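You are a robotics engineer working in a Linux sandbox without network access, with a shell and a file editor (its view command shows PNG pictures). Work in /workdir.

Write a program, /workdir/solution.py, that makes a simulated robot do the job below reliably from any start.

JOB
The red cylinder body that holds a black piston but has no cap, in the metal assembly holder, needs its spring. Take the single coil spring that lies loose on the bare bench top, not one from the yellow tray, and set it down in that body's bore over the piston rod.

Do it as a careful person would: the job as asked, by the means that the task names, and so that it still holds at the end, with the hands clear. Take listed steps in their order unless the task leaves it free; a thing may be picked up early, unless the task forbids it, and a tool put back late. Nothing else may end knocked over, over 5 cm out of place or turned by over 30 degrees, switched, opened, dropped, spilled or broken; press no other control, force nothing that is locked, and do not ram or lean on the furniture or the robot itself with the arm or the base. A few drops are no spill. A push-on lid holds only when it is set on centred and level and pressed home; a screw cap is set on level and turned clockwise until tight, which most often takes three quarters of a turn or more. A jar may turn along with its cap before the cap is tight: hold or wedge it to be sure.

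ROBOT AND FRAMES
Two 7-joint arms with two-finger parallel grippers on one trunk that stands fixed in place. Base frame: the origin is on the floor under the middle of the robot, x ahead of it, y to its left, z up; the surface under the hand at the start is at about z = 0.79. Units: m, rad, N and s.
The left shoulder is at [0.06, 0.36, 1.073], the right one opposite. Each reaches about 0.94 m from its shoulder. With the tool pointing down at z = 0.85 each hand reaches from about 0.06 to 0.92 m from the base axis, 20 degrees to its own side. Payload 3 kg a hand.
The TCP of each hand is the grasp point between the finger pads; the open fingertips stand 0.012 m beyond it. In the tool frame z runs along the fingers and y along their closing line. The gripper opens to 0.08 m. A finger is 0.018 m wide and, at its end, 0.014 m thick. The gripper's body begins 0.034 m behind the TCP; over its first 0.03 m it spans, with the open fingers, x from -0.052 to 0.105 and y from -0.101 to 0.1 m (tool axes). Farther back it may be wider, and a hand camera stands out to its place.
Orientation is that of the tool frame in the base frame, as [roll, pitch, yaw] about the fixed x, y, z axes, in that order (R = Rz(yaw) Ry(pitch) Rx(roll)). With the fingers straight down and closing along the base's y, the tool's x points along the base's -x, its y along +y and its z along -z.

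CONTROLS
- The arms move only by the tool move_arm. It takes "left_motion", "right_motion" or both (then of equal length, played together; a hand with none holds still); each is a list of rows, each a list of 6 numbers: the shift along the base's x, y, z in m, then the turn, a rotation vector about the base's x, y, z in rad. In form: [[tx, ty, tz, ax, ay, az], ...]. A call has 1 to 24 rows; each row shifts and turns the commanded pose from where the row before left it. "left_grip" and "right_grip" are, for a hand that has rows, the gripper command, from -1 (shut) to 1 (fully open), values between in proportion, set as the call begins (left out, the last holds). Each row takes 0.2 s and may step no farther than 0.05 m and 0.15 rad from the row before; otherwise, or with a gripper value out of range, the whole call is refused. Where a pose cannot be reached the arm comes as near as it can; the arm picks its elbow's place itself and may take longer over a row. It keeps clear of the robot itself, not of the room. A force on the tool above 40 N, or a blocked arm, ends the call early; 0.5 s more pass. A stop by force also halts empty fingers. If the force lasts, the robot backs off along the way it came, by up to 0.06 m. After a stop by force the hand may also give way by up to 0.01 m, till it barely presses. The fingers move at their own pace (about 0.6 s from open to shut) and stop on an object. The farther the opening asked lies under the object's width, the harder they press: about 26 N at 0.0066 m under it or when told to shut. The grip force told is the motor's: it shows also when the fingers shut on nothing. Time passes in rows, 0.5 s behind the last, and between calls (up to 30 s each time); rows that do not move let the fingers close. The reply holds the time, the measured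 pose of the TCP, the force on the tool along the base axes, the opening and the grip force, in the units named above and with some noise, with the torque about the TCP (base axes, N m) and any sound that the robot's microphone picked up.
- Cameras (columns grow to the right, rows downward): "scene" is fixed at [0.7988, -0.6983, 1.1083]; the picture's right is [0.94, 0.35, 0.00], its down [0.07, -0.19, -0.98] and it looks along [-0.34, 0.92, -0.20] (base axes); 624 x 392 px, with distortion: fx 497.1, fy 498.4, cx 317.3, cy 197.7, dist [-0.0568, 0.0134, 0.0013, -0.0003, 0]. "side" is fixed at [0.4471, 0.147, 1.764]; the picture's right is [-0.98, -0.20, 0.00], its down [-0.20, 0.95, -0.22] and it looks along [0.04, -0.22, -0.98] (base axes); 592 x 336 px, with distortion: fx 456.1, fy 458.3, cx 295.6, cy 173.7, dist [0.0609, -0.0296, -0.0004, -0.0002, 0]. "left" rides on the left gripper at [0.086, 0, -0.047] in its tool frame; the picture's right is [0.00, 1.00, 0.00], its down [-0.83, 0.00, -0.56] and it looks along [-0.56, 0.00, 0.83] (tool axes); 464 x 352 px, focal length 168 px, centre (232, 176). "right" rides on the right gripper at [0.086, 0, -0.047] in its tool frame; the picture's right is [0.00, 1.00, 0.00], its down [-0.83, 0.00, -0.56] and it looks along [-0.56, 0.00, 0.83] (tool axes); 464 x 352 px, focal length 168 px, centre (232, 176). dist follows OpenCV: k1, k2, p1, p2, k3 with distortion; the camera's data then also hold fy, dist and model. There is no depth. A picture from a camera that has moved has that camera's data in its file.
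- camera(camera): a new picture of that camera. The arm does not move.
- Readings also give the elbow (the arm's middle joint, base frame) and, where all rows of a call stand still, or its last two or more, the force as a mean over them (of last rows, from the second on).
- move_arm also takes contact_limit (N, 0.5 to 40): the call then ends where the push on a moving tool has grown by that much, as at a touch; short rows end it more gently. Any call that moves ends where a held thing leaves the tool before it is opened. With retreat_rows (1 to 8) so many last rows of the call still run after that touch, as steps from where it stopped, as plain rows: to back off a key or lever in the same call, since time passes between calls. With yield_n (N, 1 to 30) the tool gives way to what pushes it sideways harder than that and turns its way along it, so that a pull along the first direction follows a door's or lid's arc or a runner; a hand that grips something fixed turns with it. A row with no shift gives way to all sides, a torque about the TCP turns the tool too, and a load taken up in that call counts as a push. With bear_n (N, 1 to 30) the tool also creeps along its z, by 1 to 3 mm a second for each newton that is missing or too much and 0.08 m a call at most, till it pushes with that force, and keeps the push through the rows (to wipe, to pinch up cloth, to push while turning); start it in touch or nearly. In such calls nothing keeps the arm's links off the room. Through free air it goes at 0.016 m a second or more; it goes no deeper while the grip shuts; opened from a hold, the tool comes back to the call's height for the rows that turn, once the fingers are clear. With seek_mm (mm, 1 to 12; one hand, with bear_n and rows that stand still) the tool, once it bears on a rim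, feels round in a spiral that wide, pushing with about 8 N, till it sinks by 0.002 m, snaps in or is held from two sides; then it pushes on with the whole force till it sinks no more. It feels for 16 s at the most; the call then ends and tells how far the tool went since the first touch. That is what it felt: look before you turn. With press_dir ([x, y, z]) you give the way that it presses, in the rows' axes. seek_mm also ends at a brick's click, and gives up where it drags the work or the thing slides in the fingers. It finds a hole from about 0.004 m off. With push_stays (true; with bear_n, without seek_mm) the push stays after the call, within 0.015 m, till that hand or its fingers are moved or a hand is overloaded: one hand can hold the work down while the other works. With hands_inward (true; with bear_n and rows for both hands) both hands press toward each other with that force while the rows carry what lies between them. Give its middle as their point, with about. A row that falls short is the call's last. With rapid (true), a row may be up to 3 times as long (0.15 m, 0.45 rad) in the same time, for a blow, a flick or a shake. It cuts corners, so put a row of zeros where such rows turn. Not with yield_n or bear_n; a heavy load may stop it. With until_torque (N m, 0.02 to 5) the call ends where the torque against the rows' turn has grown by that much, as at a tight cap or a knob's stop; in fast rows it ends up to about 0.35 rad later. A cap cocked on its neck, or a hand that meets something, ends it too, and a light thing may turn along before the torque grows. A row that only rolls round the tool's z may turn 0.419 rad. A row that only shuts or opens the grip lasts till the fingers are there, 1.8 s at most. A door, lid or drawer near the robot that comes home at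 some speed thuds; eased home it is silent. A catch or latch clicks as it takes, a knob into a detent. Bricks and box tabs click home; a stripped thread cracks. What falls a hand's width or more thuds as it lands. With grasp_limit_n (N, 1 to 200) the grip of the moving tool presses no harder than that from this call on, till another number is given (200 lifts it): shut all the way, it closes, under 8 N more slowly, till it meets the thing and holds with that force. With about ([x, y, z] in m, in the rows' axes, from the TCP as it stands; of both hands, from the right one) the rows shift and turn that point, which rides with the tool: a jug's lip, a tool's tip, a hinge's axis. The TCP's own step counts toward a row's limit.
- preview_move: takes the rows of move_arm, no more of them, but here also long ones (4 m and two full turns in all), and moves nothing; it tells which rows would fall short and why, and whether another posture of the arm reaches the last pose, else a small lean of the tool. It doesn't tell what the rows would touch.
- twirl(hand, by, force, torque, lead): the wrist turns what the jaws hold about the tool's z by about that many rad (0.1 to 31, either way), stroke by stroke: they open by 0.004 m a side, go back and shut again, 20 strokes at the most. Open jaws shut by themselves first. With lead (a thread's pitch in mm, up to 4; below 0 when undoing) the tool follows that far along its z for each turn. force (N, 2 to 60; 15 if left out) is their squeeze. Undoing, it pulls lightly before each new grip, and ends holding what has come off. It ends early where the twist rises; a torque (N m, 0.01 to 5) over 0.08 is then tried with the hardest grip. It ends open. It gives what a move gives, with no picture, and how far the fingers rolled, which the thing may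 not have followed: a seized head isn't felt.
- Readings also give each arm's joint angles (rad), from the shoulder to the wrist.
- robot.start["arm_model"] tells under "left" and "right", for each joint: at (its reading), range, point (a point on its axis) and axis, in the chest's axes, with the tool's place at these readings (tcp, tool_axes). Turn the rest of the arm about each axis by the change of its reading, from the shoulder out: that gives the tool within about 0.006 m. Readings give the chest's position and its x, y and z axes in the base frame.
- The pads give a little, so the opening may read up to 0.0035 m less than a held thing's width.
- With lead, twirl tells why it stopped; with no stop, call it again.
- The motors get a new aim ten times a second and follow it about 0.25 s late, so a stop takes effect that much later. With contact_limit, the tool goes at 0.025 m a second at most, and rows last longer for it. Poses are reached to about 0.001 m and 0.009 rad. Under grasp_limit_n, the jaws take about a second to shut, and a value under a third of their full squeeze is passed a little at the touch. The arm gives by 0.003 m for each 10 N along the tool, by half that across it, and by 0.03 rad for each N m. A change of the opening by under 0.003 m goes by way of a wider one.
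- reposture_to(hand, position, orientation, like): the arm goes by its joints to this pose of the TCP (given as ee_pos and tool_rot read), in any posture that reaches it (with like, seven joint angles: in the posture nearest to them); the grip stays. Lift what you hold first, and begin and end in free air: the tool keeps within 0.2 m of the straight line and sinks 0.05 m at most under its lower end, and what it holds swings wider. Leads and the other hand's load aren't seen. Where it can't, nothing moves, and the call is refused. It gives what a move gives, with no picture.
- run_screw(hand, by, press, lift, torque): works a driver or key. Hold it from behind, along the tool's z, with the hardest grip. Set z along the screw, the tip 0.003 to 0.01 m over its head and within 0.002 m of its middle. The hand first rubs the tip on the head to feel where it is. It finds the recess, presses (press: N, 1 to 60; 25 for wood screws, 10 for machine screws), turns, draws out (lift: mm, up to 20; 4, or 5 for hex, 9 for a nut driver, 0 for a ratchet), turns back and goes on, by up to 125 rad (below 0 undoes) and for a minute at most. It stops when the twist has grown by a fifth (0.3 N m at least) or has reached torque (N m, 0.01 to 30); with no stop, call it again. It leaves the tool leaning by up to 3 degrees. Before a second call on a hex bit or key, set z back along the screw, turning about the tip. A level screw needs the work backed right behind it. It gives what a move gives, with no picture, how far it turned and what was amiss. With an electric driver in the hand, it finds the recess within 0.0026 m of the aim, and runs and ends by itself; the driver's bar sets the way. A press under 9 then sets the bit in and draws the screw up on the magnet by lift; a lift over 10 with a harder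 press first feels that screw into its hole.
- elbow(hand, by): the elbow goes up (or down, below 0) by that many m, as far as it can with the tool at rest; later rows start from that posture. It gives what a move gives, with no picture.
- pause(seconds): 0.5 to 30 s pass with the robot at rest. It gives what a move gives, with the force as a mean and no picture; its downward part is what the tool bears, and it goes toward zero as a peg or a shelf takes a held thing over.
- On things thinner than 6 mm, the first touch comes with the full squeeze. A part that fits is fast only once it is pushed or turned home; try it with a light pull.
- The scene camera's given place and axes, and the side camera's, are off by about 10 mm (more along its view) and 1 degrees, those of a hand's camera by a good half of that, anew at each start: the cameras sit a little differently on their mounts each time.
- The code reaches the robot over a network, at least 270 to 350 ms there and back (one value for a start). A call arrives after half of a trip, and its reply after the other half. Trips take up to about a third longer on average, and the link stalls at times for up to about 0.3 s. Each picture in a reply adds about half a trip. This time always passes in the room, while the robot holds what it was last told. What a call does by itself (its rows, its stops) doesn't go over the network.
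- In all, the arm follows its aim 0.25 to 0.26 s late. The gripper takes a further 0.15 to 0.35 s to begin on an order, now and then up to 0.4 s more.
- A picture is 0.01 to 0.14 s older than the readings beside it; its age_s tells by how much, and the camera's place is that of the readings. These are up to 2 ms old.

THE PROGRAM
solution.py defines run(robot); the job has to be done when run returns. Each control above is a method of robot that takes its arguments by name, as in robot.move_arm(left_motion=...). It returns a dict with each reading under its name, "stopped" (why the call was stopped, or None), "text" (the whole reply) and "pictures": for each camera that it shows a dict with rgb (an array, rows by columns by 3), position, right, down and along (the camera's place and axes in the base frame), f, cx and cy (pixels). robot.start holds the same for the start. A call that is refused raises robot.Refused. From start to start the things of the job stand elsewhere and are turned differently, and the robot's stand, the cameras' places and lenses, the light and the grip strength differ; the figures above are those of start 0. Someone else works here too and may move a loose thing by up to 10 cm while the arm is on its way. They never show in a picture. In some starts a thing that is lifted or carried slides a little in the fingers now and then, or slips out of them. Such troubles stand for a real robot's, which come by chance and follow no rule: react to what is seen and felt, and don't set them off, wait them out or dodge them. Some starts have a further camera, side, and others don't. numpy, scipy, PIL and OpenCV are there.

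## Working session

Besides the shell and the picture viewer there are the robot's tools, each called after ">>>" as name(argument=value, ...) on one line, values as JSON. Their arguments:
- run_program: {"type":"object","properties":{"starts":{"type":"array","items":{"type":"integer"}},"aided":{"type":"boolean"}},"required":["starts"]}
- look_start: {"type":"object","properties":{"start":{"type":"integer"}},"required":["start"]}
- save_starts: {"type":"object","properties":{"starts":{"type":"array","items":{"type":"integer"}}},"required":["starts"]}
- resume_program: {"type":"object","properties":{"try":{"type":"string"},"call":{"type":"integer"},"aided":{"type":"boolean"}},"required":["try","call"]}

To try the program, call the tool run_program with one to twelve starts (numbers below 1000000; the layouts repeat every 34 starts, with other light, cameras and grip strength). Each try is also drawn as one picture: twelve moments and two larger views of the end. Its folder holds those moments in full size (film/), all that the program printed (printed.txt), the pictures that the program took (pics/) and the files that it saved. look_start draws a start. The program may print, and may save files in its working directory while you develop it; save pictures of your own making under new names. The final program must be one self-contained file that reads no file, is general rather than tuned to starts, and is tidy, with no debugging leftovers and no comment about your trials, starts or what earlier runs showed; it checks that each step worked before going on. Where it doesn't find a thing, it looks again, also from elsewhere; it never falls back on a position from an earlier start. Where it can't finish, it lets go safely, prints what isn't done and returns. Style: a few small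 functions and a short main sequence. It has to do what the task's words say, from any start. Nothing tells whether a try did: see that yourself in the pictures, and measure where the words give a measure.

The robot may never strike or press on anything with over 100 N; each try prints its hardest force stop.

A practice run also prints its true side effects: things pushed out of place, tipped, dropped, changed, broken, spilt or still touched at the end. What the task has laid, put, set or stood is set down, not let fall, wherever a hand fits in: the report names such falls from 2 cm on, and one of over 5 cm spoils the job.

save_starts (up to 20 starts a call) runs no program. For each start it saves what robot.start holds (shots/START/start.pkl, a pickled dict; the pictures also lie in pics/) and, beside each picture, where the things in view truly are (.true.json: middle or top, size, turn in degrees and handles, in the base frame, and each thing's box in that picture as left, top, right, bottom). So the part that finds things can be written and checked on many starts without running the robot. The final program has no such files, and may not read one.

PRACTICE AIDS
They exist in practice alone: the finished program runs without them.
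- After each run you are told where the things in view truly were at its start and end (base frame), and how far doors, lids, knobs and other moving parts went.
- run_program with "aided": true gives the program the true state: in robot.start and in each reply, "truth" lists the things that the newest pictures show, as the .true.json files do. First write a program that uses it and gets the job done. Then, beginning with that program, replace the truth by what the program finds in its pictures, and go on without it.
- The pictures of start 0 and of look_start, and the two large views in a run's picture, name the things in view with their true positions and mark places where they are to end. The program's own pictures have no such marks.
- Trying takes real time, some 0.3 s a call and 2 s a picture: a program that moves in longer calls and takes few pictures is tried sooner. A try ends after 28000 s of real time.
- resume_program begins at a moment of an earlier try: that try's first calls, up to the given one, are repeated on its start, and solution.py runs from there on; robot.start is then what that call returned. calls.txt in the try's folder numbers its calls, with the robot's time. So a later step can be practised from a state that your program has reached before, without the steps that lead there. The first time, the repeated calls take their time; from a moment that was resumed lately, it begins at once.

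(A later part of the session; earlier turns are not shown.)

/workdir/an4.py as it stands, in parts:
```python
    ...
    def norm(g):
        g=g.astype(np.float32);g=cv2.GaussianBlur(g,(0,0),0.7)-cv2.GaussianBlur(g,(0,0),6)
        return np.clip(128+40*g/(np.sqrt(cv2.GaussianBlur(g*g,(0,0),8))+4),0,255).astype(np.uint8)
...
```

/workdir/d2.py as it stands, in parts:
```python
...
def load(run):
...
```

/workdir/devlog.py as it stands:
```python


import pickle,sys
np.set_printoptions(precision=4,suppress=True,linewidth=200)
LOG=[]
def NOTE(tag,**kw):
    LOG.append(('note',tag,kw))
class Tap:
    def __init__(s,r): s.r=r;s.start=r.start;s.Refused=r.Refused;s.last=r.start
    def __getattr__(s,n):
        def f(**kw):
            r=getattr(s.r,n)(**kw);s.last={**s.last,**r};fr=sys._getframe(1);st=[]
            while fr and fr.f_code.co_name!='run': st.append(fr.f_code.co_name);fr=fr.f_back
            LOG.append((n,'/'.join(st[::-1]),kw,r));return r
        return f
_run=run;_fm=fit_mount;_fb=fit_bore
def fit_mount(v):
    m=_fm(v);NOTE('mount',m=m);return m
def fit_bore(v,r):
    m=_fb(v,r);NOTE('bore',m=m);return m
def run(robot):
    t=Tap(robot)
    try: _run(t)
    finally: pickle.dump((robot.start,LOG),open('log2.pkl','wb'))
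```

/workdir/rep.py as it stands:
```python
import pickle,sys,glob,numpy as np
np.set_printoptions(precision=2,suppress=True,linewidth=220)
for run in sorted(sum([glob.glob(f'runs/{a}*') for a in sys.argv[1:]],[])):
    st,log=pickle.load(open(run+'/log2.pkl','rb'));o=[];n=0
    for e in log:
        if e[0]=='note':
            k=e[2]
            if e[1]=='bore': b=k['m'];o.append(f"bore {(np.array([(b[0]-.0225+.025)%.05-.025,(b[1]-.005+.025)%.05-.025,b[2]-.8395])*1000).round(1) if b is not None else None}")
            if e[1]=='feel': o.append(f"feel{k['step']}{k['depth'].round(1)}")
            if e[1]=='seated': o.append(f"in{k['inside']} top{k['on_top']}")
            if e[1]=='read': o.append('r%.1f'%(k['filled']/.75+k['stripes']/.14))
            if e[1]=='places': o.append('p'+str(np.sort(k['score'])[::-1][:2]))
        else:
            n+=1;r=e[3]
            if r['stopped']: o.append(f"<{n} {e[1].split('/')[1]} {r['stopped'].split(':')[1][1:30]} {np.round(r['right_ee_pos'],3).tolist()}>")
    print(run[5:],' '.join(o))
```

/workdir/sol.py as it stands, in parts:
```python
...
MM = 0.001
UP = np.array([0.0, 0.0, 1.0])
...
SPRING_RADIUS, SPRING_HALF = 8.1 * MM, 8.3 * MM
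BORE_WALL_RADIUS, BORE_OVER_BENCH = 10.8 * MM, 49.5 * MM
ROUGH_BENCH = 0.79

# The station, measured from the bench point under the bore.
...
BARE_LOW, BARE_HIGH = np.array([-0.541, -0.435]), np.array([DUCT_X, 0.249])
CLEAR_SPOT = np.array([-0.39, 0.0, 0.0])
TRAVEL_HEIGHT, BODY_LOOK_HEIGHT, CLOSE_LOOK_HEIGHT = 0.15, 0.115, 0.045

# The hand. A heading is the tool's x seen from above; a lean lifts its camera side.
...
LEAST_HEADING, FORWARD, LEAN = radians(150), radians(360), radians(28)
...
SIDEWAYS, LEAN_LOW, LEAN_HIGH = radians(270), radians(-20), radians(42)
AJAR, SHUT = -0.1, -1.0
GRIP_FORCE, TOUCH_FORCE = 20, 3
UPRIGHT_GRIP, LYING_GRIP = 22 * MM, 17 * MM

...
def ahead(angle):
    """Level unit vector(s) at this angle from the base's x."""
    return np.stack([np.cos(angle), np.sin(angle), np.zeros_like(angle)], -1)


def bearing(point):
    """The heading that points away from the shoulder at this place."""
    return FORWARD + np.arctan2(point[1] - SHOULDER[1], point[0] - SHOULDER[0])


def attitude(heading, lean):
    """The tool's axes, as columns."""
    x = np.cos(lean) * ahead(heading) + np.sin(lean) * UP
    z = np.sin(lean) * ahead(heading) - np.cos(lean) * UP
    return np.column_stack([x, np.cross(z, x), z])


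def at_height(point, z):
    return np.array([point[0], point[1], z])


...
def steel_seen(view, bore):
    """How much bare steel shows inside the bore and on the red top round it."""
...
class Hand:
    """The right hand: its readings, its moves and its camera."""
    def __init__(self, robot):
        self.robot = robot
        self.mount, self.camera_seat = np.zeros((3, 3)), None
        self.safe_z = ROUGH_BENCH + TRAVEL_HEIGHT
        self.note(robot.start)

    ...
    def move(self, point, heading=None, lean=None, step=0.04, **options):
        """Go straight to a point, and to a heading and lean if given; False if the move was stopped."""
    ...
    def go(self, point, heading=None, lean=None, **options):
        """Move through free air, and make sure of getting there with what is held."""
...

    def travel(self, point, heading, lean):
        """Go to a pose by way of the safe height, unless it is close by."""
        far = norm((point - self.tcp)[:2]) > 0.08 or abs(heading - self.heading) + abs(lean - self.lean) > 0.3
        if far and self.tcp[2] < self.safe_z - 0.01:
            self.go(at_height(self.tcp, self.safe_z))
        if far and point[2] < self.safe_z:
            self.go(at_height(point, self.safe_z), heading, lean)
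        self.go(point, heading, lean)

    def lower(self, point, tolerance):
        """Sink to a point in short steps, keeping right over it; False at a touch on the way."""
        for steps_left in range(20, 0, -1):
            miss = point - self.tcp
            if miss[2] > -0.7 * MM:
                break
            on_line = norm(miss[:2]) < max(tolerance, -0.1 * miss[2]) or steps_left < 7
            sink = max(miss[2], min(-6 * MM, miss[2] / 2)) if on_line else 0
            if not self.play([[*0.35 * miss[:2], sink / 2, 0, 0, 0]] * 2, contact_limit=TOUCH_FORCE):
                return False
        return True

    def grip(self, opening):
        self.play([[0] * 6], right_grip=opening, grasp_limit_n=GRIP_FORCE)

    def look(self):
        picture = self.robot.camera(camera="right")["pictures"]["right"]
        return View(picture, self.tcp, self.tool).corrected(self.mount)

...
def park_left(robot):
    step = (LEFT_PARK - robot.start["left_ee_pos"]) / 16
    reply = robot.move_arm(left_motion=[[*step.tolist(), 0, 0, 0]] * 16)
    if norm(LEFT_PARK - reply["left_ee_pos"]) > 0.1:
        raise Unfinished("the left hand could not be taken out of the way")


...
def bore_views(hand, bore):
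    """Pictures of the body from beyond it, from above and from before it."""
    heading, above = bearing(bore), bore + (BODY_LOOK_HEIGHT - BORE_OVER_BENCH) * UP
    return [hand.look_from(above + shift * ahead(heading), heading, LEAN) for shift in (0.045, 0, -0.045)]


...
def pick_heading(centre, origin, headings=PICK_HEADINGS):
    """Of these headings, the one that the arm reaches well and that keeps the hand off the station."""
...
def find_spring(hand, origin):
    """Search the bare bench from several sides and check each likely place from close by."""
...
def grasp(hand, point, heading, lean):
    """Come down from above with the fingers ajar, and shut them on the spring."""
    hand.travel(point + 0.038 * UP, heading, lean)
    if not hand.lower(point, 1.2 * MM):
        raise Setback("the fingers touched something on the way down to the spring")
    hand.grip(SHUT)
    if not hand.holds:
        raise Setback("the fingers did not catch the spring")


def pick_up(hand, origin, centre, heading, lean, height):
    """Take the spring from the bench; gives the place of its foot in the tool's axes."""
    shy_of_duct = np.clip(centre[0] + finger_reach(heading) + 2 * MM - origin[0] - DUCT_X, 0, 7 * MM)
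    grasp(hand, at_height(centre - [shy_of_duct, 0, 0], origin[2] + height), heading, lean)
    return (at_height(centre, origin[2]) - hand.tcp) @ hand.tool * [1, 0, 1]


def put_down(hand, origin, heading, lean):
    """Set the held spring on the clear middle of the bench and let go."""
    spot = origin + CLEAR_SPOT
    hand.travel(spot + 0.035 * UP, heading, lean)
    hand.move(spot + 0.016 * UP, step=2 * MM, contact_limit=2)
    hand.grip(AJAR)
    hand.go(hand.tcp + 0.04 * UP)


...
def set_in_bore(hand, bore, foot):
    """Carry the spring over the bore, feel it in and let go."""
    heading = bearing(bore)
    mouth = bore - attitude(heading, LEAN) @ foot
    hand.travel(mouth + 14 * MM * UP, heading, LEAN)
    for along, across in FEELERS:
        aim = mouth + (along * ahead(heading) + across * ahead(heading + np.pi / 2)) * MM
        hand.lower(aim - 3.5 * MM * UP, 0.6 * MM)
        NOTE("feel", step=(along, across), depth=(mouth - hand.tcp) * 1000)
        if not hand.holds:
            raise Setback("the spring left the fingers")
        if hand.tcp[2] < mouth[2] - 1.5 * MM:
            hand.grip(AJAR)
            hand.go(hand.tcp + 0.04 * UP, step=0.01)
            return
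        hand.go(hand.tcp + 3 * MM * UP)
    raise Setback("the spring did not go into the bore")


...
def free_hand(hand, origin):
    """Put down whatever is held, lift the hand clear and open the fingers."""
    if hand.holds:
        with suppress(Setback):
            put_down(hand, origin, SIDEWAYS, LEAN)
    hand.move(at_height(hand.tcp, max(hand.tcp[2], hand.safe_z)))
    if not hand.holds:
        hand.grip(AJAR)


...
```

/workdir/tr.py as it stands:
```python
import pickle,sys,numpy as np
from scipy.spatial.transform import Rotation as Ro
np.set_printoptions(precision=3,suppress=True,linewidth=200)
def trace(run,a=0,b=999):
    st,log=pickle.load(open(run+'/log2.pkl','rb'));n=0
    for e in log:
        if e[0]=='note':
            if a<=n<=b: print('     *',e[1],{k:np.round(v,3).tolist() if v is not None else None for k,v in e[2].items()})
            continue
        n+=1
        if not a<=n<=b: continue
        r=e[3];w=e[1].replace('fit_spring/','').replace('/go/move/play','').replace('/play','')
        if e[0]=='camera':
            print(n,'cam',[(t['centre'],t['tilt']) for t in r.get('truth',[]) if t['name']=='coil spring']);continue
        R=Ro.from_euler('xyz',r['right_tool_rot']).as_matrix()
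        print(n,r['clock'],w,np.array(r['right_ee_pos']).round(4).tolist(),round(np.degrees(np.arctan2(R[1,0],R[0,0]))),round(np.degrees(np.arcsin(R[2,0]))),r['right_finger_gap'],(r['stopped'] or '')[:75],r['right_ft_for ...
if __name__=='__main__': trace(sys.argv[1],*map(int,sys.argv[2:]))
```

View /workdir/v/a.png

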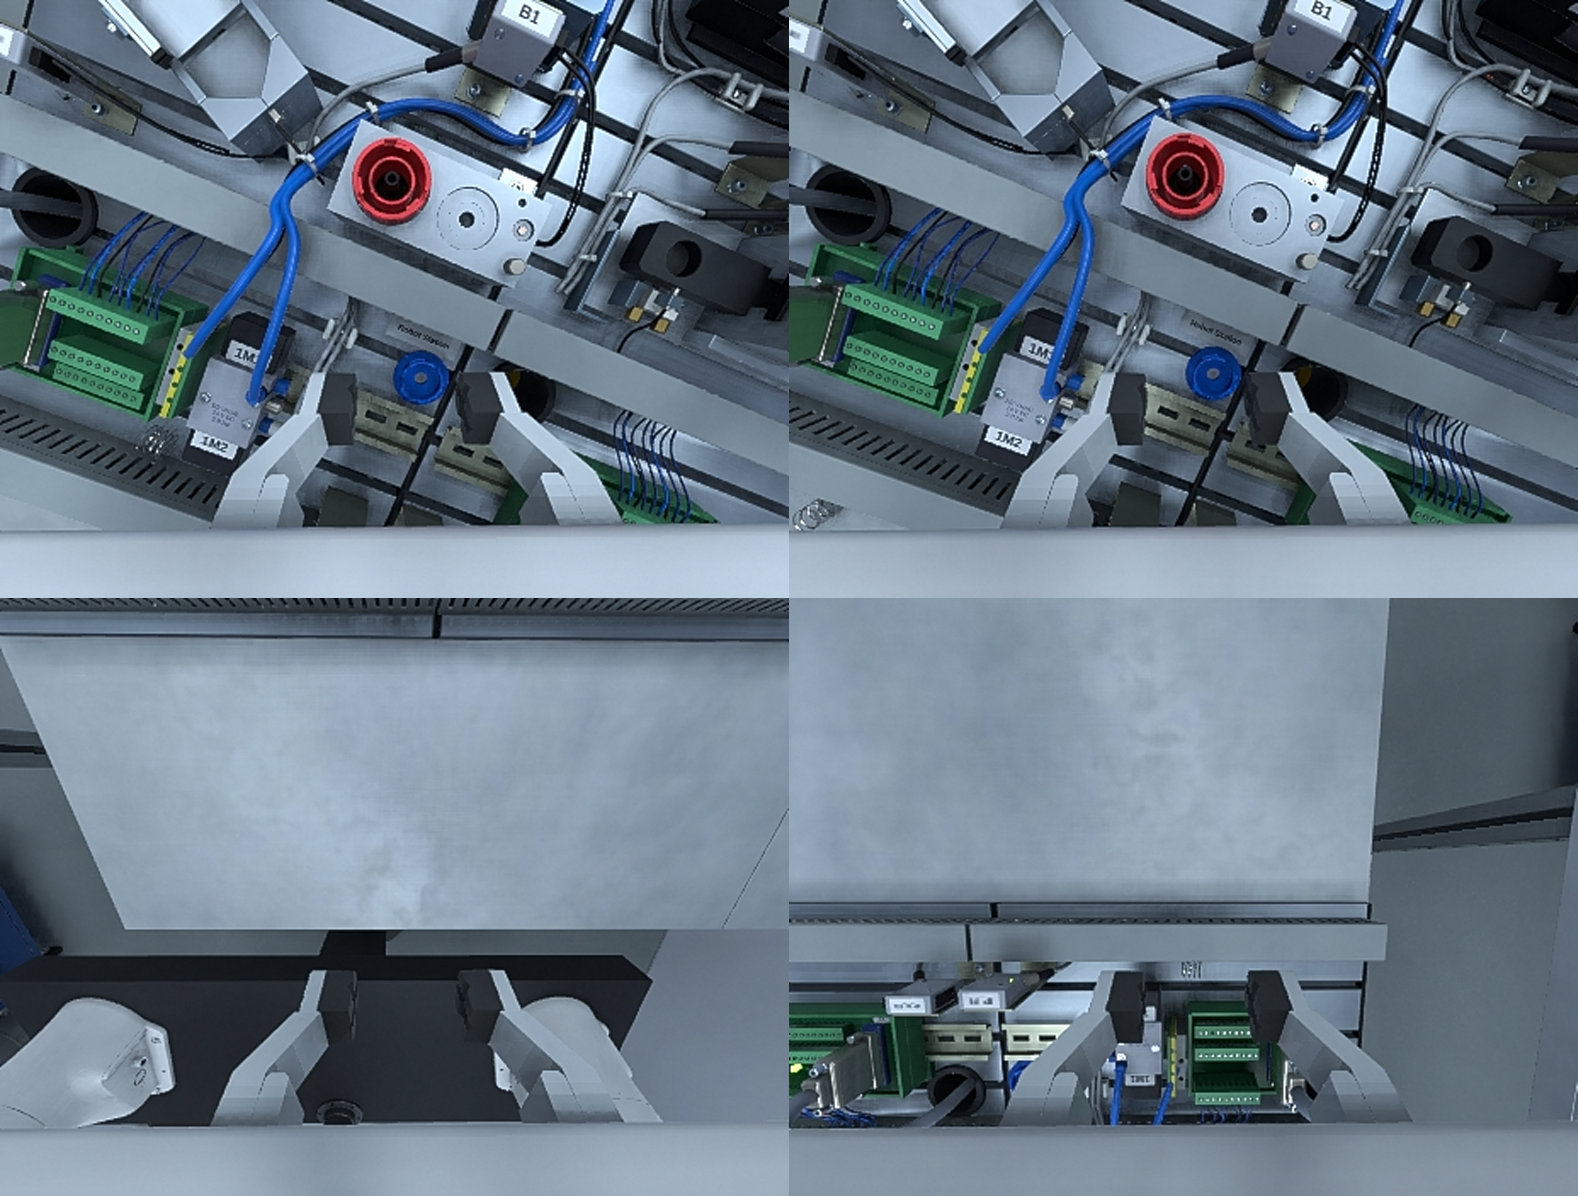

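```bash
cd /workdir && cp sol.py sol_v1.py && python - <<'E'
s=open('sol.py').read()
def rep(a,b,n=1):
    global s
    assert s.count(a)>=1,a
    if n==1: assert s.count(a)==1,a
    s=s.replace(a,b)
rep('''CLEAR_SPOT = np.array([-0.39, 0.0, 0.0])
TRAVEL_HEIGHT, BODY_LOOK_HEIGHT, CLOSE_LOOK_HEIGHT = 0.15, 0.115, 0.045
''','''CLEAR_SPOT, BEFORE_DUCT = np.array([-0.39, 0.0, 0.0]), np.array([-0.32, 0.0, 0.0])
TRAVEL_HEIGHT, CARRY_HEIGHT, BODY_LOOK_HEIGHT, CLOSE_LOOK_HEIGHT = 0.15, 0.05, 0.115, 0.045
''')
rep("UPRIGHT_GRIP, LYING_GRIP = 22 * MM, 17 * MM","UPRIGHT_GRIP, LYING_GRIP = 22.5 * MM, 17 * MM")
rep('''        self.safe_z = ROUGH_BENCH + TRAVEL_HEIGHT
''','')
rep('''    def travel(self, point, heading, lean):
        """Go to a pose by way of the safe height, unless it is close by."""
        far = norm((point - self.tcp)[:2]) > 0.08 or abs(heading - self.heading) + abs(lean - self.lean) > 0.3
        if far and self.tcp[2] < self.safe_z - 0.01:
            self.go(at_height(self.tcp, self.safe_z))
        if far and point[2] < self.safe_z:
            self.go(at_height(point, self.safe_z), heading, lean)
''','''    def travel(self, point, heading, lean):
        """Go to a pose by way of the safe height, unless it is close by."""
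        far = norm((point - self.tcp)[:2]) > 0.08 or abs(heading - self.heading) + abs(lean - self.lean) > 0.3
        if far and self.tcp[2] < SAFE_Z - 0.01:
            self.go(at_height(self.tcp, SAFE_Z))
        if far and point[2] < SAFE_Z:
            self.go(at_height(point, SAFE_Z), heading, lean)
''')
rep("ROUGH_BENCH = 0.79\n","ROUGH_BENCH, SAFE_Z = 0.79, 0.94\n")
rep("TRAVEL_HEIGHT, CARRY_HEIGHT, BODY_LOOK_HEIGHT, CLOSE_LOOK_HEIGHT = 0.15, 0.05,","CARRY_HEIGHT, BODY_LOOK_HEIGHT, CLOSE_LOOK_HEIGHT = 0.05,")
rep("hand.safe_z","SAFE_Z")
rep('''    if not hand.lower(point, 1.2 * MM):
        raise''','''    hand.lower(point, 1.2 * MM)
    if hand.tcp[2] > point[2] + 3.5 * MM:
        raise''')
rep('''"""Sink to a point in short steps, keeping right over it; False at a touch on the way."""''','''"""Sink to a point in short steps, keeping right over it, or as far as the first touch."""''')
rep('''contact_limit=TOUCH_FORCE):
                return False
        return True
''','''contact_limit=TOUCH_FORCE):
                break
''')
rep('''def put_down(hand, origin, heading, lean):
    """Set the held spring on the clear middle of the bench and let go."""
    spot = origin + CLEAR_SPOT
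    hand.travel(spot + 0.035 * UP, heading, lean)
    hand.move(''','''def carry_low(hand, spot, heading, lean):
    """Take the held spring to a spot on the bare bench, low enough that it could not fall far."""
    hand.go(at_height(hand.tcp, spot[2] + CARRY_HEIGHT), step=0.02)
    hand.go(spot + CARRY_HEIGHT * UP, heading, lean, step=0.02)


def put_down(hand, origin, heading, lean):
    """Set the held spring on the clear middle of the bench and let go."""
    spot = origin + CLEAR_SPOT
    carry_low(hand, spot, heading, lean)
    hand.go(spot + 0.03 * UP)
    hand.move(''')
rep('''    """Carry the spring over the bore, feel it in and let go."""
''','''    """Take the spring to the bore by the shortest way over the station, feel it in and let go."""
''')
rep('''    hand.travel(mouth + 14 * MM * UP, heading, LEAN)
''','''    carry_low(hand, bore - BORE_OVER_BENCH * UP + BEFORE_DUCT, heading, LEAN)
    hand.travel(mouth + 14 * MM * UP, heading, LEAN)
''')
rep("mouth[2] - 1.5 * MM:","mouth[2] - MM:")
rep('''        with suppress(Setback):
            put_down(hand, origin, SIDEWAYS, LEAN)''','''        with suppress(Setback):
            hand.travel(origin + CLEAR_SPOT + CARRY_HEIGHT * UP, SIDEWAYS, LEAN)
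            put_down(hand, origin, SIDEWAYS, LEAN)''')
open('sol.py','w').write(s)
E
cat > dev_rim.py <<'E'


def truth_spring(hand):
    t=[t for t in hand.robot.last['truth'] if t['name']=='coil spring']
    return (np.array(t[0]['centre']),t[0]['tilt']) if t else (None,None)
def fit_spring(hand,bore):
    o=bore-BORE_OVER_BENCH*UP;rs=np.random.RandomState(int(abs(hand.mount[1][2])*1e7)%1000)
    spring=find_spring(hand,o);h=bearing(bore)
    foot=pick_up(hand,o,spring.centre,pick_heading(spring.centre,o),LEAN,UPRIGHT_GRIP)
    carry_low(hand,o+BEFORE_DUCT,h,LEAN)
    for k in range(3):
        off=ahead(rs.uniform(0,6.28))*rs.uniform(2.5,6)*MM
        mouth=bore-attitude(h,LEAN)@foot+off
        hand.travel(mouth+14*MM*UP,h,LEAN);hand.lower(mouth-3.5*MM*UP,.6*MM);d=(mouth-hand.tcp)[2]*1000
        hand.grip(AJAR);hand.go(hand.tcp+.04*UP,step=.01)
        vs=bore_views(hand,bore);c,t=truth_spring(hand)
        print('off',(off*1000).round(1),'depth',round(d,1),'spring',None if c is None else ((c-bore)*1000).round(1),t,np.transpose([steel_seen(v,bore) for v in vs]).round(2).tolist())
        if c is None or c[2]<bore[2] or norm((c-bore)[:2])>.02: return
        grasp(hand,at_height(c,bore[2]+UPRIGHT_GRIP),h,LEAN);foot=(at_height(c,c[2]-SPRING_HALF)-hand.tcp)@hand.tool*[1,0,1]
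        hand.go(hand.tcp+.014*UP)
    set_in_bore(hand,bore,foot)
E
cat sol.py dev_rim.py devlog.py > solution.py
```

```text
(no output)
```

>>> run_program(starts=[18,19,22,23], aided=true)

```text
start 18: the program ran to its end; ended at 140 s after 107 calls; force stops 0; side effects: red body is still touched; spring is still touched; picture: runs/013_start18/film.png
truly, at the start (base frame, m): coil spring middle [0.336, -0.007, 0.798], turned -78.0 degrees; holder body bore top [0.822, -0.045, 0.82], turned -90.0 degrees; wide-bore cylinder body middle [0.681, 0.318, 0.972], turned 10.0 degrees; workpiece pallet middle [0.735, 0.35, 0.947], turned -90.0 degrees; fallen cylinder cap middle [0.716, -0.112, 0.795], turned -70.0 degrees; cap feed button middle [0.59, -0.545, 0.84], slid to -0.0 (shut 0.0, open 0.004); wide-bore cylinder body middle [0.822, -0.045, 0.829], turned -75.0 degrees; wide piston middle [0.822, -0.045, 0.831], turned -90.0 degrees; belt switch middle [0.653, -0.545, 0.849], turned to 0.0 degrees (shut -50.0, open 50.0); spring shuttle middle [0.855, -0.264, 0.81], slid to 0.0 (shut 0.0, open 0.069)
truly, at the end (base frame, m): coil spring middle [0.835, -0.047, 0.851], turned -10.0 degrees; holder body bore top [0.823, -0.045, 0.82], turned -90.0 degrees; wide-bore cylinder body middle [0.823, -0.045, 0.829], turned -75.0 degrees; wide piston middle [0.823, -0.045, 0.831], turned -88.0 degrees; fallen cylinder cap middle [0.716, -0.112, 0.795], turned -70.0 degrees; spring shuttle middle [0.855, -0.264, 0.81], slid to 0.0 (shut 0.0, open 0.069); right clamp knob middle [0.92, 0.192, 0.805], turned to 0.0 degrees (shut 0.0, open 90.0); left clamp knob middle [0.913, 0.243, 0.805], turned to 0.0 degrees (shut 0.0, open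 90.0); cylinder cap middle [1.023, -0.304, 0.835], turned -90.0 degrees; cylinder cap middle [1.023, -0.303, 0.884], turned 95.0 degrees; cylinder cap middle [1.023, -0.304, 0.894], turned 132.0 degrees; cylinder cap middle [1.023, -0.303, 0.904], turned 169.0 degrees; cylinder cap middle [1.023, -0.304, 0.914], turned -154.0 degrees; cap pusher middle [1.023, -0.375, 0.835], slid to 0.0 (shut 0.0, open 0.07); wide-bore cylinder body middle [0.681, 0.318, 0.972], turned 10.0 degrees; workpiece pallet middle [0.908, 0.35, 0.947], turned -90.0 degrees
truly, parts that move: cap feed button slides from 0 (shut) to 4 (open) mm: -0 at the start, -0 to -0 on the way, -0 at the end; belt switch turns from -50 (shut) to 50 (open) degrees: 0 at the start, 0 to 0 on the way, 0 at the end; spring shuttle slides from 0 (shut) to 69 (open) mm: 0 at the start, 0 to 0 on the way, 0 at the end; right clamp knob turns from 0 (shut) to 90 (open) degrees: 0 at the start, 0 to 0 on the way, 0 at the end; left clamp knob turns from 0 (shut) to 90 (open) degrees: 0 at the start, 0 to 0 on the way, 0 at the end; cap pusher slides from 0 (shut) to 70 (open) mm: 0 at the start, 0 to 0 on the way, 0 at the end
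off [3.1 1.4 0. ] depth -3.1 spring [4.8 2.6 9.4] 15 [[0.23999999463558197, 0.4399999976158142, 0.4099999964237213], [0.5699999928474426, 0.5400000214576721, 0.5400000214576721]]
off [-1.6 -5.6  0. ] depth -4.5 spring [-4.2 -7.4  9.4] 25 [[-0.009999999776482582, 0.1899999976158142, 0.009999999776482582], [0.28999999165534973, 0.25999999046325684, 0.38999998569488525]]
off [ 5.4 -2.3  0. ] depth -4.0 spring [ 9.8 -1.4  9.4] 24 [[0.2800000011920929, 0.07999999821186066, 0.009999999776482582], [0.33000001311302185, 0.4099999964237213, 0.3700000047683716]]
Not done: the spring is not set in the bore; the hand was stopped on its way

start 19: the program ran to its end; ended at 97 s after 73 calls; force stops 0; side effects: none; picture: runs/013_start19/film.png
truly, at the start (base frame, m): coil spring middle [0.434, -0.055, 0.798], turned -9.0 degrees; holder body bore top [0.772, -0.045, 0.82], turned -90.0 degrees; wide-bore cylinder body middle [0.631, 0.318, 0.972], turned 10.0 degrees; workpiece pallet middle [0.685, 0.35, 0.947], turned -90.0 degrees; cap feed button middle [0.54, -0.545, 0.84], slid to -0.0 (shut 0.0, open 0.004); fallen cylinder cap middle [0.666, -0.112, 0.795], turned -70.0 degrees; belt switch middle [0.603, -0.545, 0.849], turned to 0.0 degrees (shut -50.0, open 50.0); wide-bore cylinder body middle [0.772, -0.045, 0.829], turned -75.0 degrees; wide piston middle [0.772, -0.045, 0.831], turned -90.0 degrees; spring feed button middle [0.54, -0.597, 0.84], slid to -0.0 (shut 0.0, open 0.004); workpiece pallet middle [0.858, 0.35, 0.947], turned -90.0 degrees; spring shuttle middle [0.805, -0.264, 0.81], slid to 0.0 (shut 0.0, open 0.069); air valve middle [0.603, -0.609, 0.849], turned to 90.0 degrees (shut 0.0, open 90.0); right clamp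 knob middle [0.87, 0.192, 0.805], turned to 0.0 degrees (shut 0.0, open 90.0); left clamp knob middle [0.863, 0.243, 0.805], turned to 0.0 degrees (shut 0.0, open 90.0); test button middle [0.54, -0.649, 0.84], slid to -0.0 (shut 0.0, open 0.004)
truly, at the end (base frame, m): coil spring middle [0.772, -0.044, 0.832], turned 2.0 degrees; holder body bore top [0.773, -0.045, 0.82], turned -90.0 degrees; fallen cylinder cap middle [0.666, -0.112, 0.795], turned -70.0 degrees; wide piston middle [0.773, -0.045, 0.831], turned -90.0 degrees; wide-bore cylinder body middle [0.773, -0.045, 0.829], turned -75.0 degrees; spring shuttle middle [0.805, -0.264, 0.81], slid to 0.0 (shut 0.0, open 0.069); right clamp knob middle [0.87, 0.192, 0.805], turned to 0.0 degrees (shut 0.0, open 90.0); cylinder cap middle [0.973, -0.303, 0.904], turned 169.0 degrees; cylinder cap middle [0.973, -0.303, 0.894], turned 132.0 degrees; cylinder cap middle [0.973, -0.303, 0.914], turned -154.0 degrees; left clamp knob middle [0.863, 0.243, 0.805], turned to 0.0 degrees (shut 0.0, open 90.0); wide-bore cylinder body middle [0.631, 0.318, 0.972], turned 10.0 degrees; cap pusher middle [0.973, -0.375, 0.835], slid to 0.0 (shut 0.0, open 0.07); workpiece pallet middle [0.685, 0.35, 0.947], turned -90.0 degrees
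truly, parts that move: cap feed button slides from 0 (shut) to 4 (open) mm: -0 at the start, -0 to -0 on the way, -0 at the end; belt switch turns from -50 (shut) to 50 (open) degrees: 0 at the start, 0 to 0 on the way, 0 at the end; spring feed button slides from 0 (shut) to 4 (open) mm: -0 at the start, -0 to -0 on the way, -0 at the end; spring shuttle slides from 0 (shut) to 69 (open) mm: 0 at the start, 0 to 0 on the way, 0 at the end; air valve turns from 0 (shut) to 90 (open) degrees: 90 at the start, 90 to 90 on the way, 90 at the end; right clamp knob turns from 0 (shut) to 90 (open) degrees: 0 at the start, 0 to 0 on the way, 0 at the end; left clamp knob turns from 0 (shut) to 90 (open) degrees: 0 at the start, 0 to 0 on the way, 0 at the end; test button slides from 0 (shut) to 4 (open) mm: -0 at the start, -0 to -0 on the way, -0 at the end
off [ 4.7 -0.1  0. ] depth -3.4 spring [ 6.7 -0.4 10.2] 17 [[0.27000001072883606, 0.09000000357627869, 0.30000001192092896], [0.5600000023841858, 0.7300000190734863, 0.5799999833106995]]
off [ 3.2 -1.5  0. ] depth -4.6 spring [-0.3  0.6 -7.8] 0 [[0.20999999344348907, 0.3700000047683716, 0.5], [0.009999999776482582, 0.03999999910593033, 0.05999999865889549]]
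Done: the spring sits in the bore, over the piston rod.

start 22: the program ran to its end; ended at 81 s after 59 calls; force stops 0; side effects: none; picture: runs/013_start22/film.png
truly, at the start (base frame, m): coil spring middle [0.501, 0.079, 0.798], turned -33.0 degrees; holder body bore top [0.822, -0.045, 0.82], turned -90.0 degrees; wide-bore cylinder body middle [0.681, 0.318, 0.972], turned 10.0 degrees; workpiece pallet middle [0.735, 0.35, 0.947], turned -90.0 degrees; fallen cylinder cap middle [0.716, -0.112, 0.795], turned -70.0 degrees; workpiece pallet middle [0.908, 0.35, 0.947], turned -90.0 degrees; wide-bore cylinder body middle [0.822, -0.045, 0.829], turned -75.0 degrees; wide piston middle [0.822, -0.045, 0.831], turned -90.0 degrees; cap feed button middle [0.59, -0.545, 0.84], slid to -0.0 (shut 0.0, open 0.004); spring shuttle middle [0.855, -0.264, 0.81], slid to 0.0 (shut 0.0, open 0.069)
truly, at the end (base frame, m): coil spring middle [0.822, -0.045, 0.832], turned 3.0 degrees; holder body bore top [0.823, -0.044, 0.82], turned -90.0 degrees; fallen cylinder cap middle [0.716, -0.112, 0.795], turned -70.0 degrees; wide piston middle [0.822, -0.044, 0.831], turned -90.0 degrees; wide-bore cylinder body middle [0.823, -0.044, 0.829], turned -75.0 degrees; spring shuttle middle [0.855, -0.264, 0.81], slid to 0.0 (shut 0.0, open 0.069); right clamp knob middle [0.92, 0.192, 0.805], turned to 0.0 degrees (shut 0.0, open 90.0); cylinder cap middle [1.023, -0.303, 0.904], turned 169.0 degrees; cylinder cap middle [1.023, -0.303, 0.884], turned 95.0 degrees; cylinder cap middle [1.023, -0.304, 0.894], turned 132.0 degrees; cylinder cap middle [1.023, -0.304, 0.914], turned -154.0 degrees; cylinder cap middle [1.023, -0.304,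 0.874], turned 58.0 degrees; cylinder cap middle [1.023, -0.303, 0.865], turned 21.0 degrees; left clamp knob middle [0.913, 0.243, 0.805], turned to 0.0 degrees (shut 0.0, open 90.0); wide-bore cylinder body middle [0.681, 0.318, 0.972], turned 10.0 degrees; cap pusher middle [1.023, -0.375, 0.835], slid to 0.0 (shut 0.0, open 0.07)
truly, parts that move: cap feed button slides from 0 (shut) to 4 (open) mm: -0 at the start, -0 to -0 on the way, -0 at the end; spring shuttle slides from 0 (shut) to 69 (open) mm: 0 at the start, 0 to 0 on the way, 0 at the end; right clamp knob turns from 0 (shut) to 90 (open) degrees: 0 at the start, 0 to 0 on the way, 0 at the end; left clamp knob turns from 0 (shut) to 90 (open) degrees: 0 at the start, 0 to 0 on the way, 0 at the end; cap pusher slides from 0 (shut) to 70 (open) mm: 0 at the start, 0 to 0 on the way, 0 at the end
off [-3.4  2.6  0. ] depth -2.8 spring [-0.1  0.5 -5.2] 0 [[0.38999998569488525, 0.44999998807907104, 0.5199999809265137], [0.019999999552965164, 0.05000000074505806, 0.10000000149011612]]
Done: the spring sits in the bore, over the piston rod.

start 23: the program ran to its end; ended at 102 s after 74 calls; force stops 0; side effects: none; picture: runs/013_start23/film.png
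truly, at the start (base frame, m): coil spring middle [0.31, -0.031, 0.798], turned 151.0 degrees; holder body bore top [0.822, -0.045, 0.82], turned -90.0 degrees; wide-bore cylinder body middle [0.681, 0.318, 0.972], turned 10.0 degrees; workpiece pallet middle [0.735, 0.35, 0.947], turned -90.0 degrees; fallen cylinder cap middle [0.716, -0.112, 0.795], turned -70.0 degrees; cap feed button middle [0.59, -0.545, 0.84], slid to -0.0 (shut 0.0, open 0.004); belt switch middle [0.653, -0.545, 0.849], turned to 0.0 degrees (shut -50.0, open 50.0); workpiece pallet middle [0.908, 0.35, 0.947], turned -90.0 degrees; spring feed button middle [0.59, -0.597, 0.84], slid to -0.0 (shut 0.0, open 0.004); spring shuttle middle [0.855, -0.264, 0.81], slid to 0.0 (shut 0.0, open 0.069); air valve middle [0.653, -0.609, 0.849], turned to 90.0 degrees (shut 0.0, open 90.0); wide-bore cylinder body middle [0.822, -0.045, 0.829], turned -75.0 degrees; wide piston middle [0.822, -0.045, 0.831], turned -90.0 degrees
truly, at the end (base frame, m): coil spring middle [0.823, -0.045, 0.832], turned -127.0 degrees; holder body bore top [0.823, -0.045, 0.82], turned -90.0 degrees; fallen cylinder cap middle [0.716, -0.112, 0.795], turned -70.0 degrees; wide piston middle [0.822, -0.045, 0.831], turned -90.0 degrees; wide-bore cylinder body middle [0.823, -0.045, 0.829], turned -75.0 degrees; spring shuttle middle [0.855, -0.264, 0.81], slid to 0.0 (shut 0.0, open 0.069); right clamp knob middle [0.92, 0.192, 0.805], turned to 0.0 degrees (shut 0.0, open 90.0); cylinder cap middle [1.023, -0.303, 0.904], turned 169.0 degrees; cylinder cap middle [1.023, -0.304, 0.894], turned 132.0 degrees; cylinder cap middle [1.023, -0.304, 0.914], turned -154.0 degrees; cylinder cap middle [1.023, -0.303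, 0.884], turned 95.0 degrees; cylinder cap middle [1.023, -0.304, 0.835], turned -90.0 degrees; left clamp knob middle [0.913, 0.243, 0.805], turned to 0.0 degrees (shut 0.0, open 90.0); cap pusher middle [1.023, -0.375, 0.835], slid to 0.0 (shut 0.0, open 0.07); wide-bore cylinder body middle [0.681, 0.318, 0.972], turned 10.0 degrees; workpiece pallet middle [0.735, 0.35, 0.947], turned -90.0 degrees
truly, parts that move: cap feed button slides from 0 (shut) to 4 (open) mm: -0 at the start, -0 to -0 on the way, -0 at the end; belt switch turns from -50 (shut) to 50 (open) degrees: 0 at the start, 0 to 0 on the way, 0 at the end; spring feed button slides from 0 (shut) to 4 (open) mm: -0 at the start, -0 to -0 on the way, -0 at the end; spring shuttle slides from 0 (shut) to 69 (open) mm: 0 at the start, 0 to 0 on the way, 0 at the end; air valve turns from 0 (shut) to 90 (open) degrees: 90 at the start, 90 to 90 on the way, 90 at the end; right clamp knob turns from 0 (shut) to 90 (open) degrees: 0 at the start, 0 to 0 on the way, 0 at the end; left clamp knob turns from 0 (shut) to 90 (open) degrees: 0 at the start, 0 to 0 on the way, 0 at the end; cap pusher slides from 0 (shut) to 70 (open) mm: 0 at the start, 0 to 0 on the way, 0 at the end
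off [ 4.9 -2.4  0. ] depth -11.8 spring [ 5.5 -8.   9.6] 23 [[0.10999999940395355, 0.15000000596046448, 0.029999999329447746], [0.41999998688697815, 0.4099999964237213, 0.5899999737739563]]
off [-4.1  1.2  0. ] depth -3.4 spring [ 0.5 -0.  -7.4] 0 [[0.17000000178813934, 0.3700000047683716, 0.5], [0.0, 0.029999999329447746, 0.07000000029802322]]
Done: the spring sits in the bore, over the piston rod.
```

```bash
cd /workdir && python rep.py 013; python tr.py runs/013_start18 86 120; python tr.py runs/013_start23 36 52
```

```text
013_start18 bore [-0.3 -0.6  0.1] p[0.55 0.21] p[0.55] r0.7 p[0.48] r0.7 p[0.49] r0.6 <47 lower the force on the tool changed [0.826, -0.044, 0.866]> <68 lower the force on the tool changed [0.82, -0.051, 0.866]> <89 lower the force on the tool changed [0.829, -0.048, 0.866]>
013_start19 bore [-0.2  0.4  0.3] p[0.54 0.25] p[0.5] r1.1 p[0.56] r0.4 <45 lower the force on the tool changed [0.777, -0.045, 0.864]> <65 lower the force on the tool changed [0.776, -0.046, 0.865]>
013_start22 bore [-0.4 -0.5 -2.3] p[0.63 0.25] p[] p[0.64 0.23] p[0.59] r1.2 p[0.54] r1.1 <51 lower the force on the tool changed [0.82, -0.043, 0.863]>
013_start23 bore [ 0.   0.  -0.1] p[0.5 0.2] p[0.54] r0.9 p[0.52] r0.6 <43 lower the force on the tool changed [0.828, -0.048, 0.873]> <66 lower the force on the tool changed [0.818, -0.044, 0.867]>
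86 115.3 travel [0.8282, -0.0479, 0.8764] 22 28 0.0165  
87 116.5 lower [0.827, -0.0471, 0.8664] 22 28 0.0165  
88 117.8 lower [0.8284, -0.048, 0.866] 22 28 0.0165  
89 119.0 lower [0.8287, -0.0481, 0.8657] 22 28 0.0165 stopped in row 2 (right hand): the force on the tool changed by as much as  [0.1, -0.6, 1.8]
90 120.4 grip [0.8283, -0.0481, 0.8653] 23 28 0.0356  
91 122.4 go/move [0.8274, -0.0471, 0.9043] 23 28 0.0356  
92 123.4 bore_views/look_from/travel [0.813, -0.0542, 0.906] 22 28 0.0356  
93 cam [([0.832, -0.047, 0.849], 24)]
94 125.2 bore_views/look_from/travel [0.7707, -0.0694, 0.9057] 22 28 0.0356  
95 cam [([0.832, -0.047, 0.849], 24)]
96 127.0 bore_views/look_from/travel [0.7301, -0.0882, 0.9045] 22 28 0.0356  
97 cam [([0.832, -0.047, 0.849], 24)]
98 128.4 grasp/travel [0.7294, -0.0891, 0.9396] 22 28 0.0356  
99 129.8 grasp/travel [0.8311, -0.0469, 0.9413] 22 28 0.0356  
100 131.0 grasp/travel [0.8332, -0.0468, 0.9016] 22 28 0.0356  
101 132.6 grasp/lower [0.8334, -0.046, 0.8807] 22 28 0.0356  
102 133.8 grasp/lower [0.8328, -0.0471, 0.87] 22 28 0.0356  
103 135.0 grasp/lower [0.8316, -0.0467, 0.8638] 22 28 0.0356  
104 136.2 grasp/lower [0.832, -0.0475, 0.8626] 22 28 0.0356  
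105 138.0 grasp/grip [0.832, -0.0474, 0.8626] 22 28 0.0169  
106 139.0 go/move [0.8318, -0.0481, 0.876] 22 28 0.0169  
107 140.2 set_in_bore/carry_low [0.8344, -0.0469, 0.8567] 22 29 0.0167  
36 52.3 pick_up/grasp/lower [0.309, -0.0317, 0.812] -55 28 0.0357  
37 54.1 pick_up/grasp/grip [0.3089, -0.0318, 0.8121] -55 28 0.0167  
38 55.4 carry_low [0.3086, -0.0319, 0.8401] -55 28 0.0167  
39 58.6 carry_low [0.503, -0.0446, 0.84] 23 28 0.0166  
40 60.1 travel [0.5035, -0.0443, 0.9406] 22 28 0.0166  
41 62.7 travel [0.8274, -0.0477, 0.9393] 22 28 0.0161  
42 64.0 travel [0.8274, -0.0487, 0.875] 23 28 0.016  
43 65.3 lower [0.8276, -0.0484, 0.8734] 23 28 0.0161 stopped in row 2 (right hand): the force on the tool changed by as much as  [-0.6, 0.4, 0.6]
44 66.6 grip [0.8273, -0.0483, 0.8729] 23 28 0.036  
45 68.4 go/move [0.8268, -0.049, 0.9127] 23 28 0.036  
46 69.5 bore_views/look_from/travel [0.8176, -0.0526, 0.9062] 22 28 0.036  
47 cam [([0.828, -0.053, 0.849], 23)]
48 71.3 bore_views/look_from/travel [0.7751, -0.0683, 0.9054] 23 28 0.036  
49 cam [([0.828, -0.053, 0.849], 23)]
50 73.2 bore_views/look_from/travel [0.7343, -0.088, 0.9046] 22 28 0.036  
51 cam [([0.828, -0.053, 0.849], 23)]
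52 74.8 grasp/travel [0.7343, -0.088, 0.9379] 22 28 0.036  
```

```bash
cd /workdir && cat > t19.py <<'E'
import pickle,glob,numpy as np,sys
for run in sys.argv[1:]:
    st,log=pickle.load(open(run+'/log2.pkl','rb'));n=0
    print(run)
    for e in log:
        if e[0]=='note': continue
        n+=1;r=e[3]
        if e[0]!='camera' and .01<r['right_finger_gap']<.03:
            t=[t for t in r.get('truth',[]) if t['name']=='coil spring']
            print(n,r['clock'],r['right_ee_pos'],r['right_finger_gap'],r['right_finger_force'],list(r['pictures']),t[0]['centre'] if t else None,t[0]['tilt'] if t else None)
E
python t19.py runs/013_start23 runs/012_start9 runs/012_start15
```

```text
runs/013_start23
37 54.1 [0.3089, -0.0318, 0.8121] 0.0167 18.4 [] [0.309, -0.032, 0.799] 0
38 55.4 [0.3086, -0.0319, 0.8401] 0.0167 18.1 [] [0.309, -0.032, 0.826] 0
39 58.6 [0.503, -0.0446, 0.84] 0.0166 18.4 [] [0.502, -0.045, 0.821] 1
40 60.1 [0.5035, -0.0443, 0.9406] 0.0166 18.3 [] [0.503, -0.045, 0.921] 0
41 62.7 [0.8274, -0.0477, 0.9393] 0.0161 17.7 [] [0.826, -0.048, 0.917] 1
42 64.0 [0.8274, -0.0487, 0.875] 0.016 17.6 [] [0.826, -0.049, 0.853] 1
43 65.3 [0.8276, -0.0484, 0.8734] 0.0161 17.6 [] [0.826, -0.049, 0.851] 1
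62 88.3 [0.8276, -0.0526, 0.8646] 0.0168 16.9 [] [0.829, -0.052, 0.85] 7
63 89.5 [0.8269, -0.0529, 0.8752] 0.0165 16.2 [] [0.828, -0.052, 0.86] 4
64 90.7 [0.8199, -0.0438, 0.8772] 0.0165 15.7 [] [0.821, -0.043, 0.862] 5
65 91.9 [0.8182, -0.0431, 0.8686] 0.0165 16.2 [] [0.82, -0.042, 0.853] 5
66 93.4 [0.8185, -0.0436, 0.8667] 0.0165 16.2 [] [0.82, -0.043, 0.852] 3
runs/012_start9
43 61.3 [0.3586, -0.155, 0.8122] 0.0164 19.2 [] [0.357, -0.154, 0.799] 0
44 62.9 [0.3593, -0.1519, 0.9406] 0.0164 18.3 [] [0.358, -0.151, 0.927] 0
45 66.7 [0.87, -0.0481, 0.9392] 0.016 17.7 [] [0.873, -0.047, 0.921] 1
46 68.0 [0.8764, -0.0422, 0.875] 0.0157 17.7 [] [0.879, -0.041, 0.857] 1
47 69.2 [0.8754, -0.0442, 0.8753] 0.0157 17.7 [] [0.878, -0.043, 0.857] 1
48 70.8 [0.8753, -0.0442, 0.8682] 0.0157 17.4 [] [0.877, -0.043, 0.85] 10
49 71.9 [0.8752, -0.0439, 0.8724] 0.0157 17.5 [] [0.877, -0.043, 0.855] 11
50 73.5 [0.8754, -0.0435, 0.8671] 0.0161 17.4 [] [0.877, -0.043, 0.849] 15
51 74.5 [0.8753, -0.0438, 0.869] 0.0161 17.4 [] [0.877, -0.043, 0.852] 15
52 75.7 [0.8735, -0.0451, 0.8698] 0.0161 17.7 [] [0.875, -0.044, 0.852] 15
53 76.9 [0.8723, -0.0446, 0.8644] 0.0161 17.7 [] [0.874, -0.044, 0.847] 15
54 78.5 [0.8725, -0.0447, 0.857] 0.0161 17.4 [] [0.874, -0.044, 0.839] 16
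runs/012_start15
39 54.7 [0.5119, 0.1161, 0.8112] 0.0165 20.2 [] [0.513, 0.116, 0.799] 0
40 56.5 [0.5118, 0.1148, 0.94] 0.0165 20.0 [] [0.513, 0.115, 0.928] 0
```

```bash
cd /workdir && cat > t20.py <<'E'
import pickle,glob,numpy as np,sys,os
from scipy.spatial.transform import Rotation as Ro
np.set_printoptions(precision=1,suppress=True)
def replies(run):
    if os.path.exists(run+'/log2.pkl'):
        st,log=pickle.load(open(run+'/log2.pkl','rb'));return [e[3] for e in log if e[0] not in('note','camera')]
    if os.path.exists(run+'/log.pkl'):
        st,log=pickle.load(open(run+'/log.pkl','rb'));return [e[-1] for e in log if isinstance(e[-1],dict) and 'right_finger_gap' in e[-1]]
    return []
for run in sorted(sum([glob.glob(f'runs/{a}*') for a in sys.argv[1:]],[])):
    o=[];prev=None;T=0;picks=0
    for r in replies(run):
        t=[t for t in r.get('truth',[]) if t['name']=='coil spring']
        if .013<r['right_finger_gap']<.025 and t:
            R=Ro.from_euler('xyz',r['right_tool_rot']).as_matrix();p=(np.array(t[0]['centre'])-r['right_ee_pos'])@R*1000
            if prev is None: picks+=1
            else:
                T+=r['clock']-c
                if np.linalg.norm(p-prev)>2: o.append(f"[pick{picks} {((p-prev)@R.T)} tilt{t[0]['tilt']} g{r['right_finger_gap']*1000:.1f}]")
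            prev=p;c=r['clock']
        else:
            if r['stopped'] and 'left the tool' in r['stopped']: o.append(f'[pick{picks} LOST]')
            prev=None
    print(run[5:],picks,'picks',round(T),'s',' '.join(o))
E
python t20.py 0
```

```text
003_start5 0 picks 0 s 
004_start5 0 picks 0 s 
005_start0 1 picks 16 s 
005_start5 1 picks 17 s 
006_start11 1 picks 16 s 
006_start17 1 picks 18 s [pick1 [ 1.   0.1 -2.6] tilt1 g16.3] [pick1 [ 0.8 -0.8 -2.1] tilt2 g16.3]
006_start2 1 picks 2 s [pick1 LOST]
006_start20 1 picks 19 s 
006_start21 1 picks 17 s 
006_start25 1 picks 24 s 
006_start27 1 picks 20 s 
006_start3 1 picks 20 s 
006_start30 1 picks 18 s 
006_start31 1 picks 2 s [pick1 LOST]
007_start2 1 picks 14 s 
007_start31 1 picks 14 s [pick1 LOST]
008_start21 3 picks 23 s 
008_start25 3 picks 22 s 
008_start3 3 picks 22 s 
009_start0 1 picks 13 s 
009_start21 1 picks 11 s 
010_start11 11 picks 132 s 
010_start21 1 picks 2 s [pick1 LOST]
010_start25 11 picks 139 s 
010_start3 11 picks 143 s 
011_start1 1 picks 16 s 
011_start2 1 picks 10 s 
011_start31 1 picks 11 s [pick1 [-0.6 -0.4 -1.9] tilt1 g16.4]
011_start4 1 picks 13 s 
011_start6 1 picks 21 s [pick1 [-2.3 -0.3 -4.1] tilt2 g16.3]
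011_start7 1 picks 11 s 
012_start10 1 picks 15 s 
012_start12 1 picks 16 s [pick1 [-1.7 -0.6 -2.2] tilt1 g16.7]
012_start13 1 picks 11 s 
012_start14 1 picks 15 s 
012_start15 1 picks 2 s [pick1 LOST]
012_start16 1 picks 13 s [pick1 [ 0.6  0.  -2.1] tilt0 g16.6]
012_start8 1 picks 10 s 
012_start9 1 picks 17 s [pick1 [ 4.5  1.7 -4.6] tilt1 g16.0]
013_start18 4 picks 27 s [pick4 [-0.7 -0.3  4.3] tilt4 g16.7]
013_start19 2 picks 16 s 
013_start22 1 picks 12 s 
013_start23 2 picks 16 s [pick1 [-1.2 -0.8 -4.9] tilt1 g16.6] [pick1 [-0.9  0.3 -2.7] tilt1 g16.1]
```

```bash
cd /workdir && cat > dev_deep.py <<'E'


def tspring(hand):
    t=[t for t in hand.robot.last['truth'] if t['name']=='coil spring']
    return (np.array(t[0]['centre']),t[0]['tilt']) if t else (None,None)
def run(robot):
    hand=Hand(robot);park_left(robot);hand.grip(AJAR)
    hand.travel(np.array([.38,-.08,1.0]),FORWARD,radians(10));hand.look()
    for k in range(2):
        c,t=tspring(hand)
        if c is None or t>10: break
        h=pick_heading(c,np.array([.8,0,.79]))
        hand.travel(at_height(c,.86),h,LEAN);c,t=tspring(hand)
        hand.travel(at_height(c,.86),h,LEAN)
        try:
            grasp(hand,at_height(c,.8065),h,LEAN)
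            hand.go(at_height(hand.tcp,.94))
            for p in ((.45,-.05),(.45,-.25),(.45,0),(.42,-.2),(.44,-.05)): hand.go(np.array([*p,.94]),FORWARD,LEAN)
            hand.go(np.array([.44,-.05,.83]));hand.move(np.array([.44,-.05,.8065]),step=2*MM,contact_limit=2);hand.grip(AJAR);hand.go(hand.tcp+.05*UP)
        except Setback as s: print(s,tspring(hand));hand.move(at_height(hand.tcp,.94));hand.grip(AJAR);break
E
cat sol.py dev_deep.py devlog.py > solution.py
```

```text
(no output)
```

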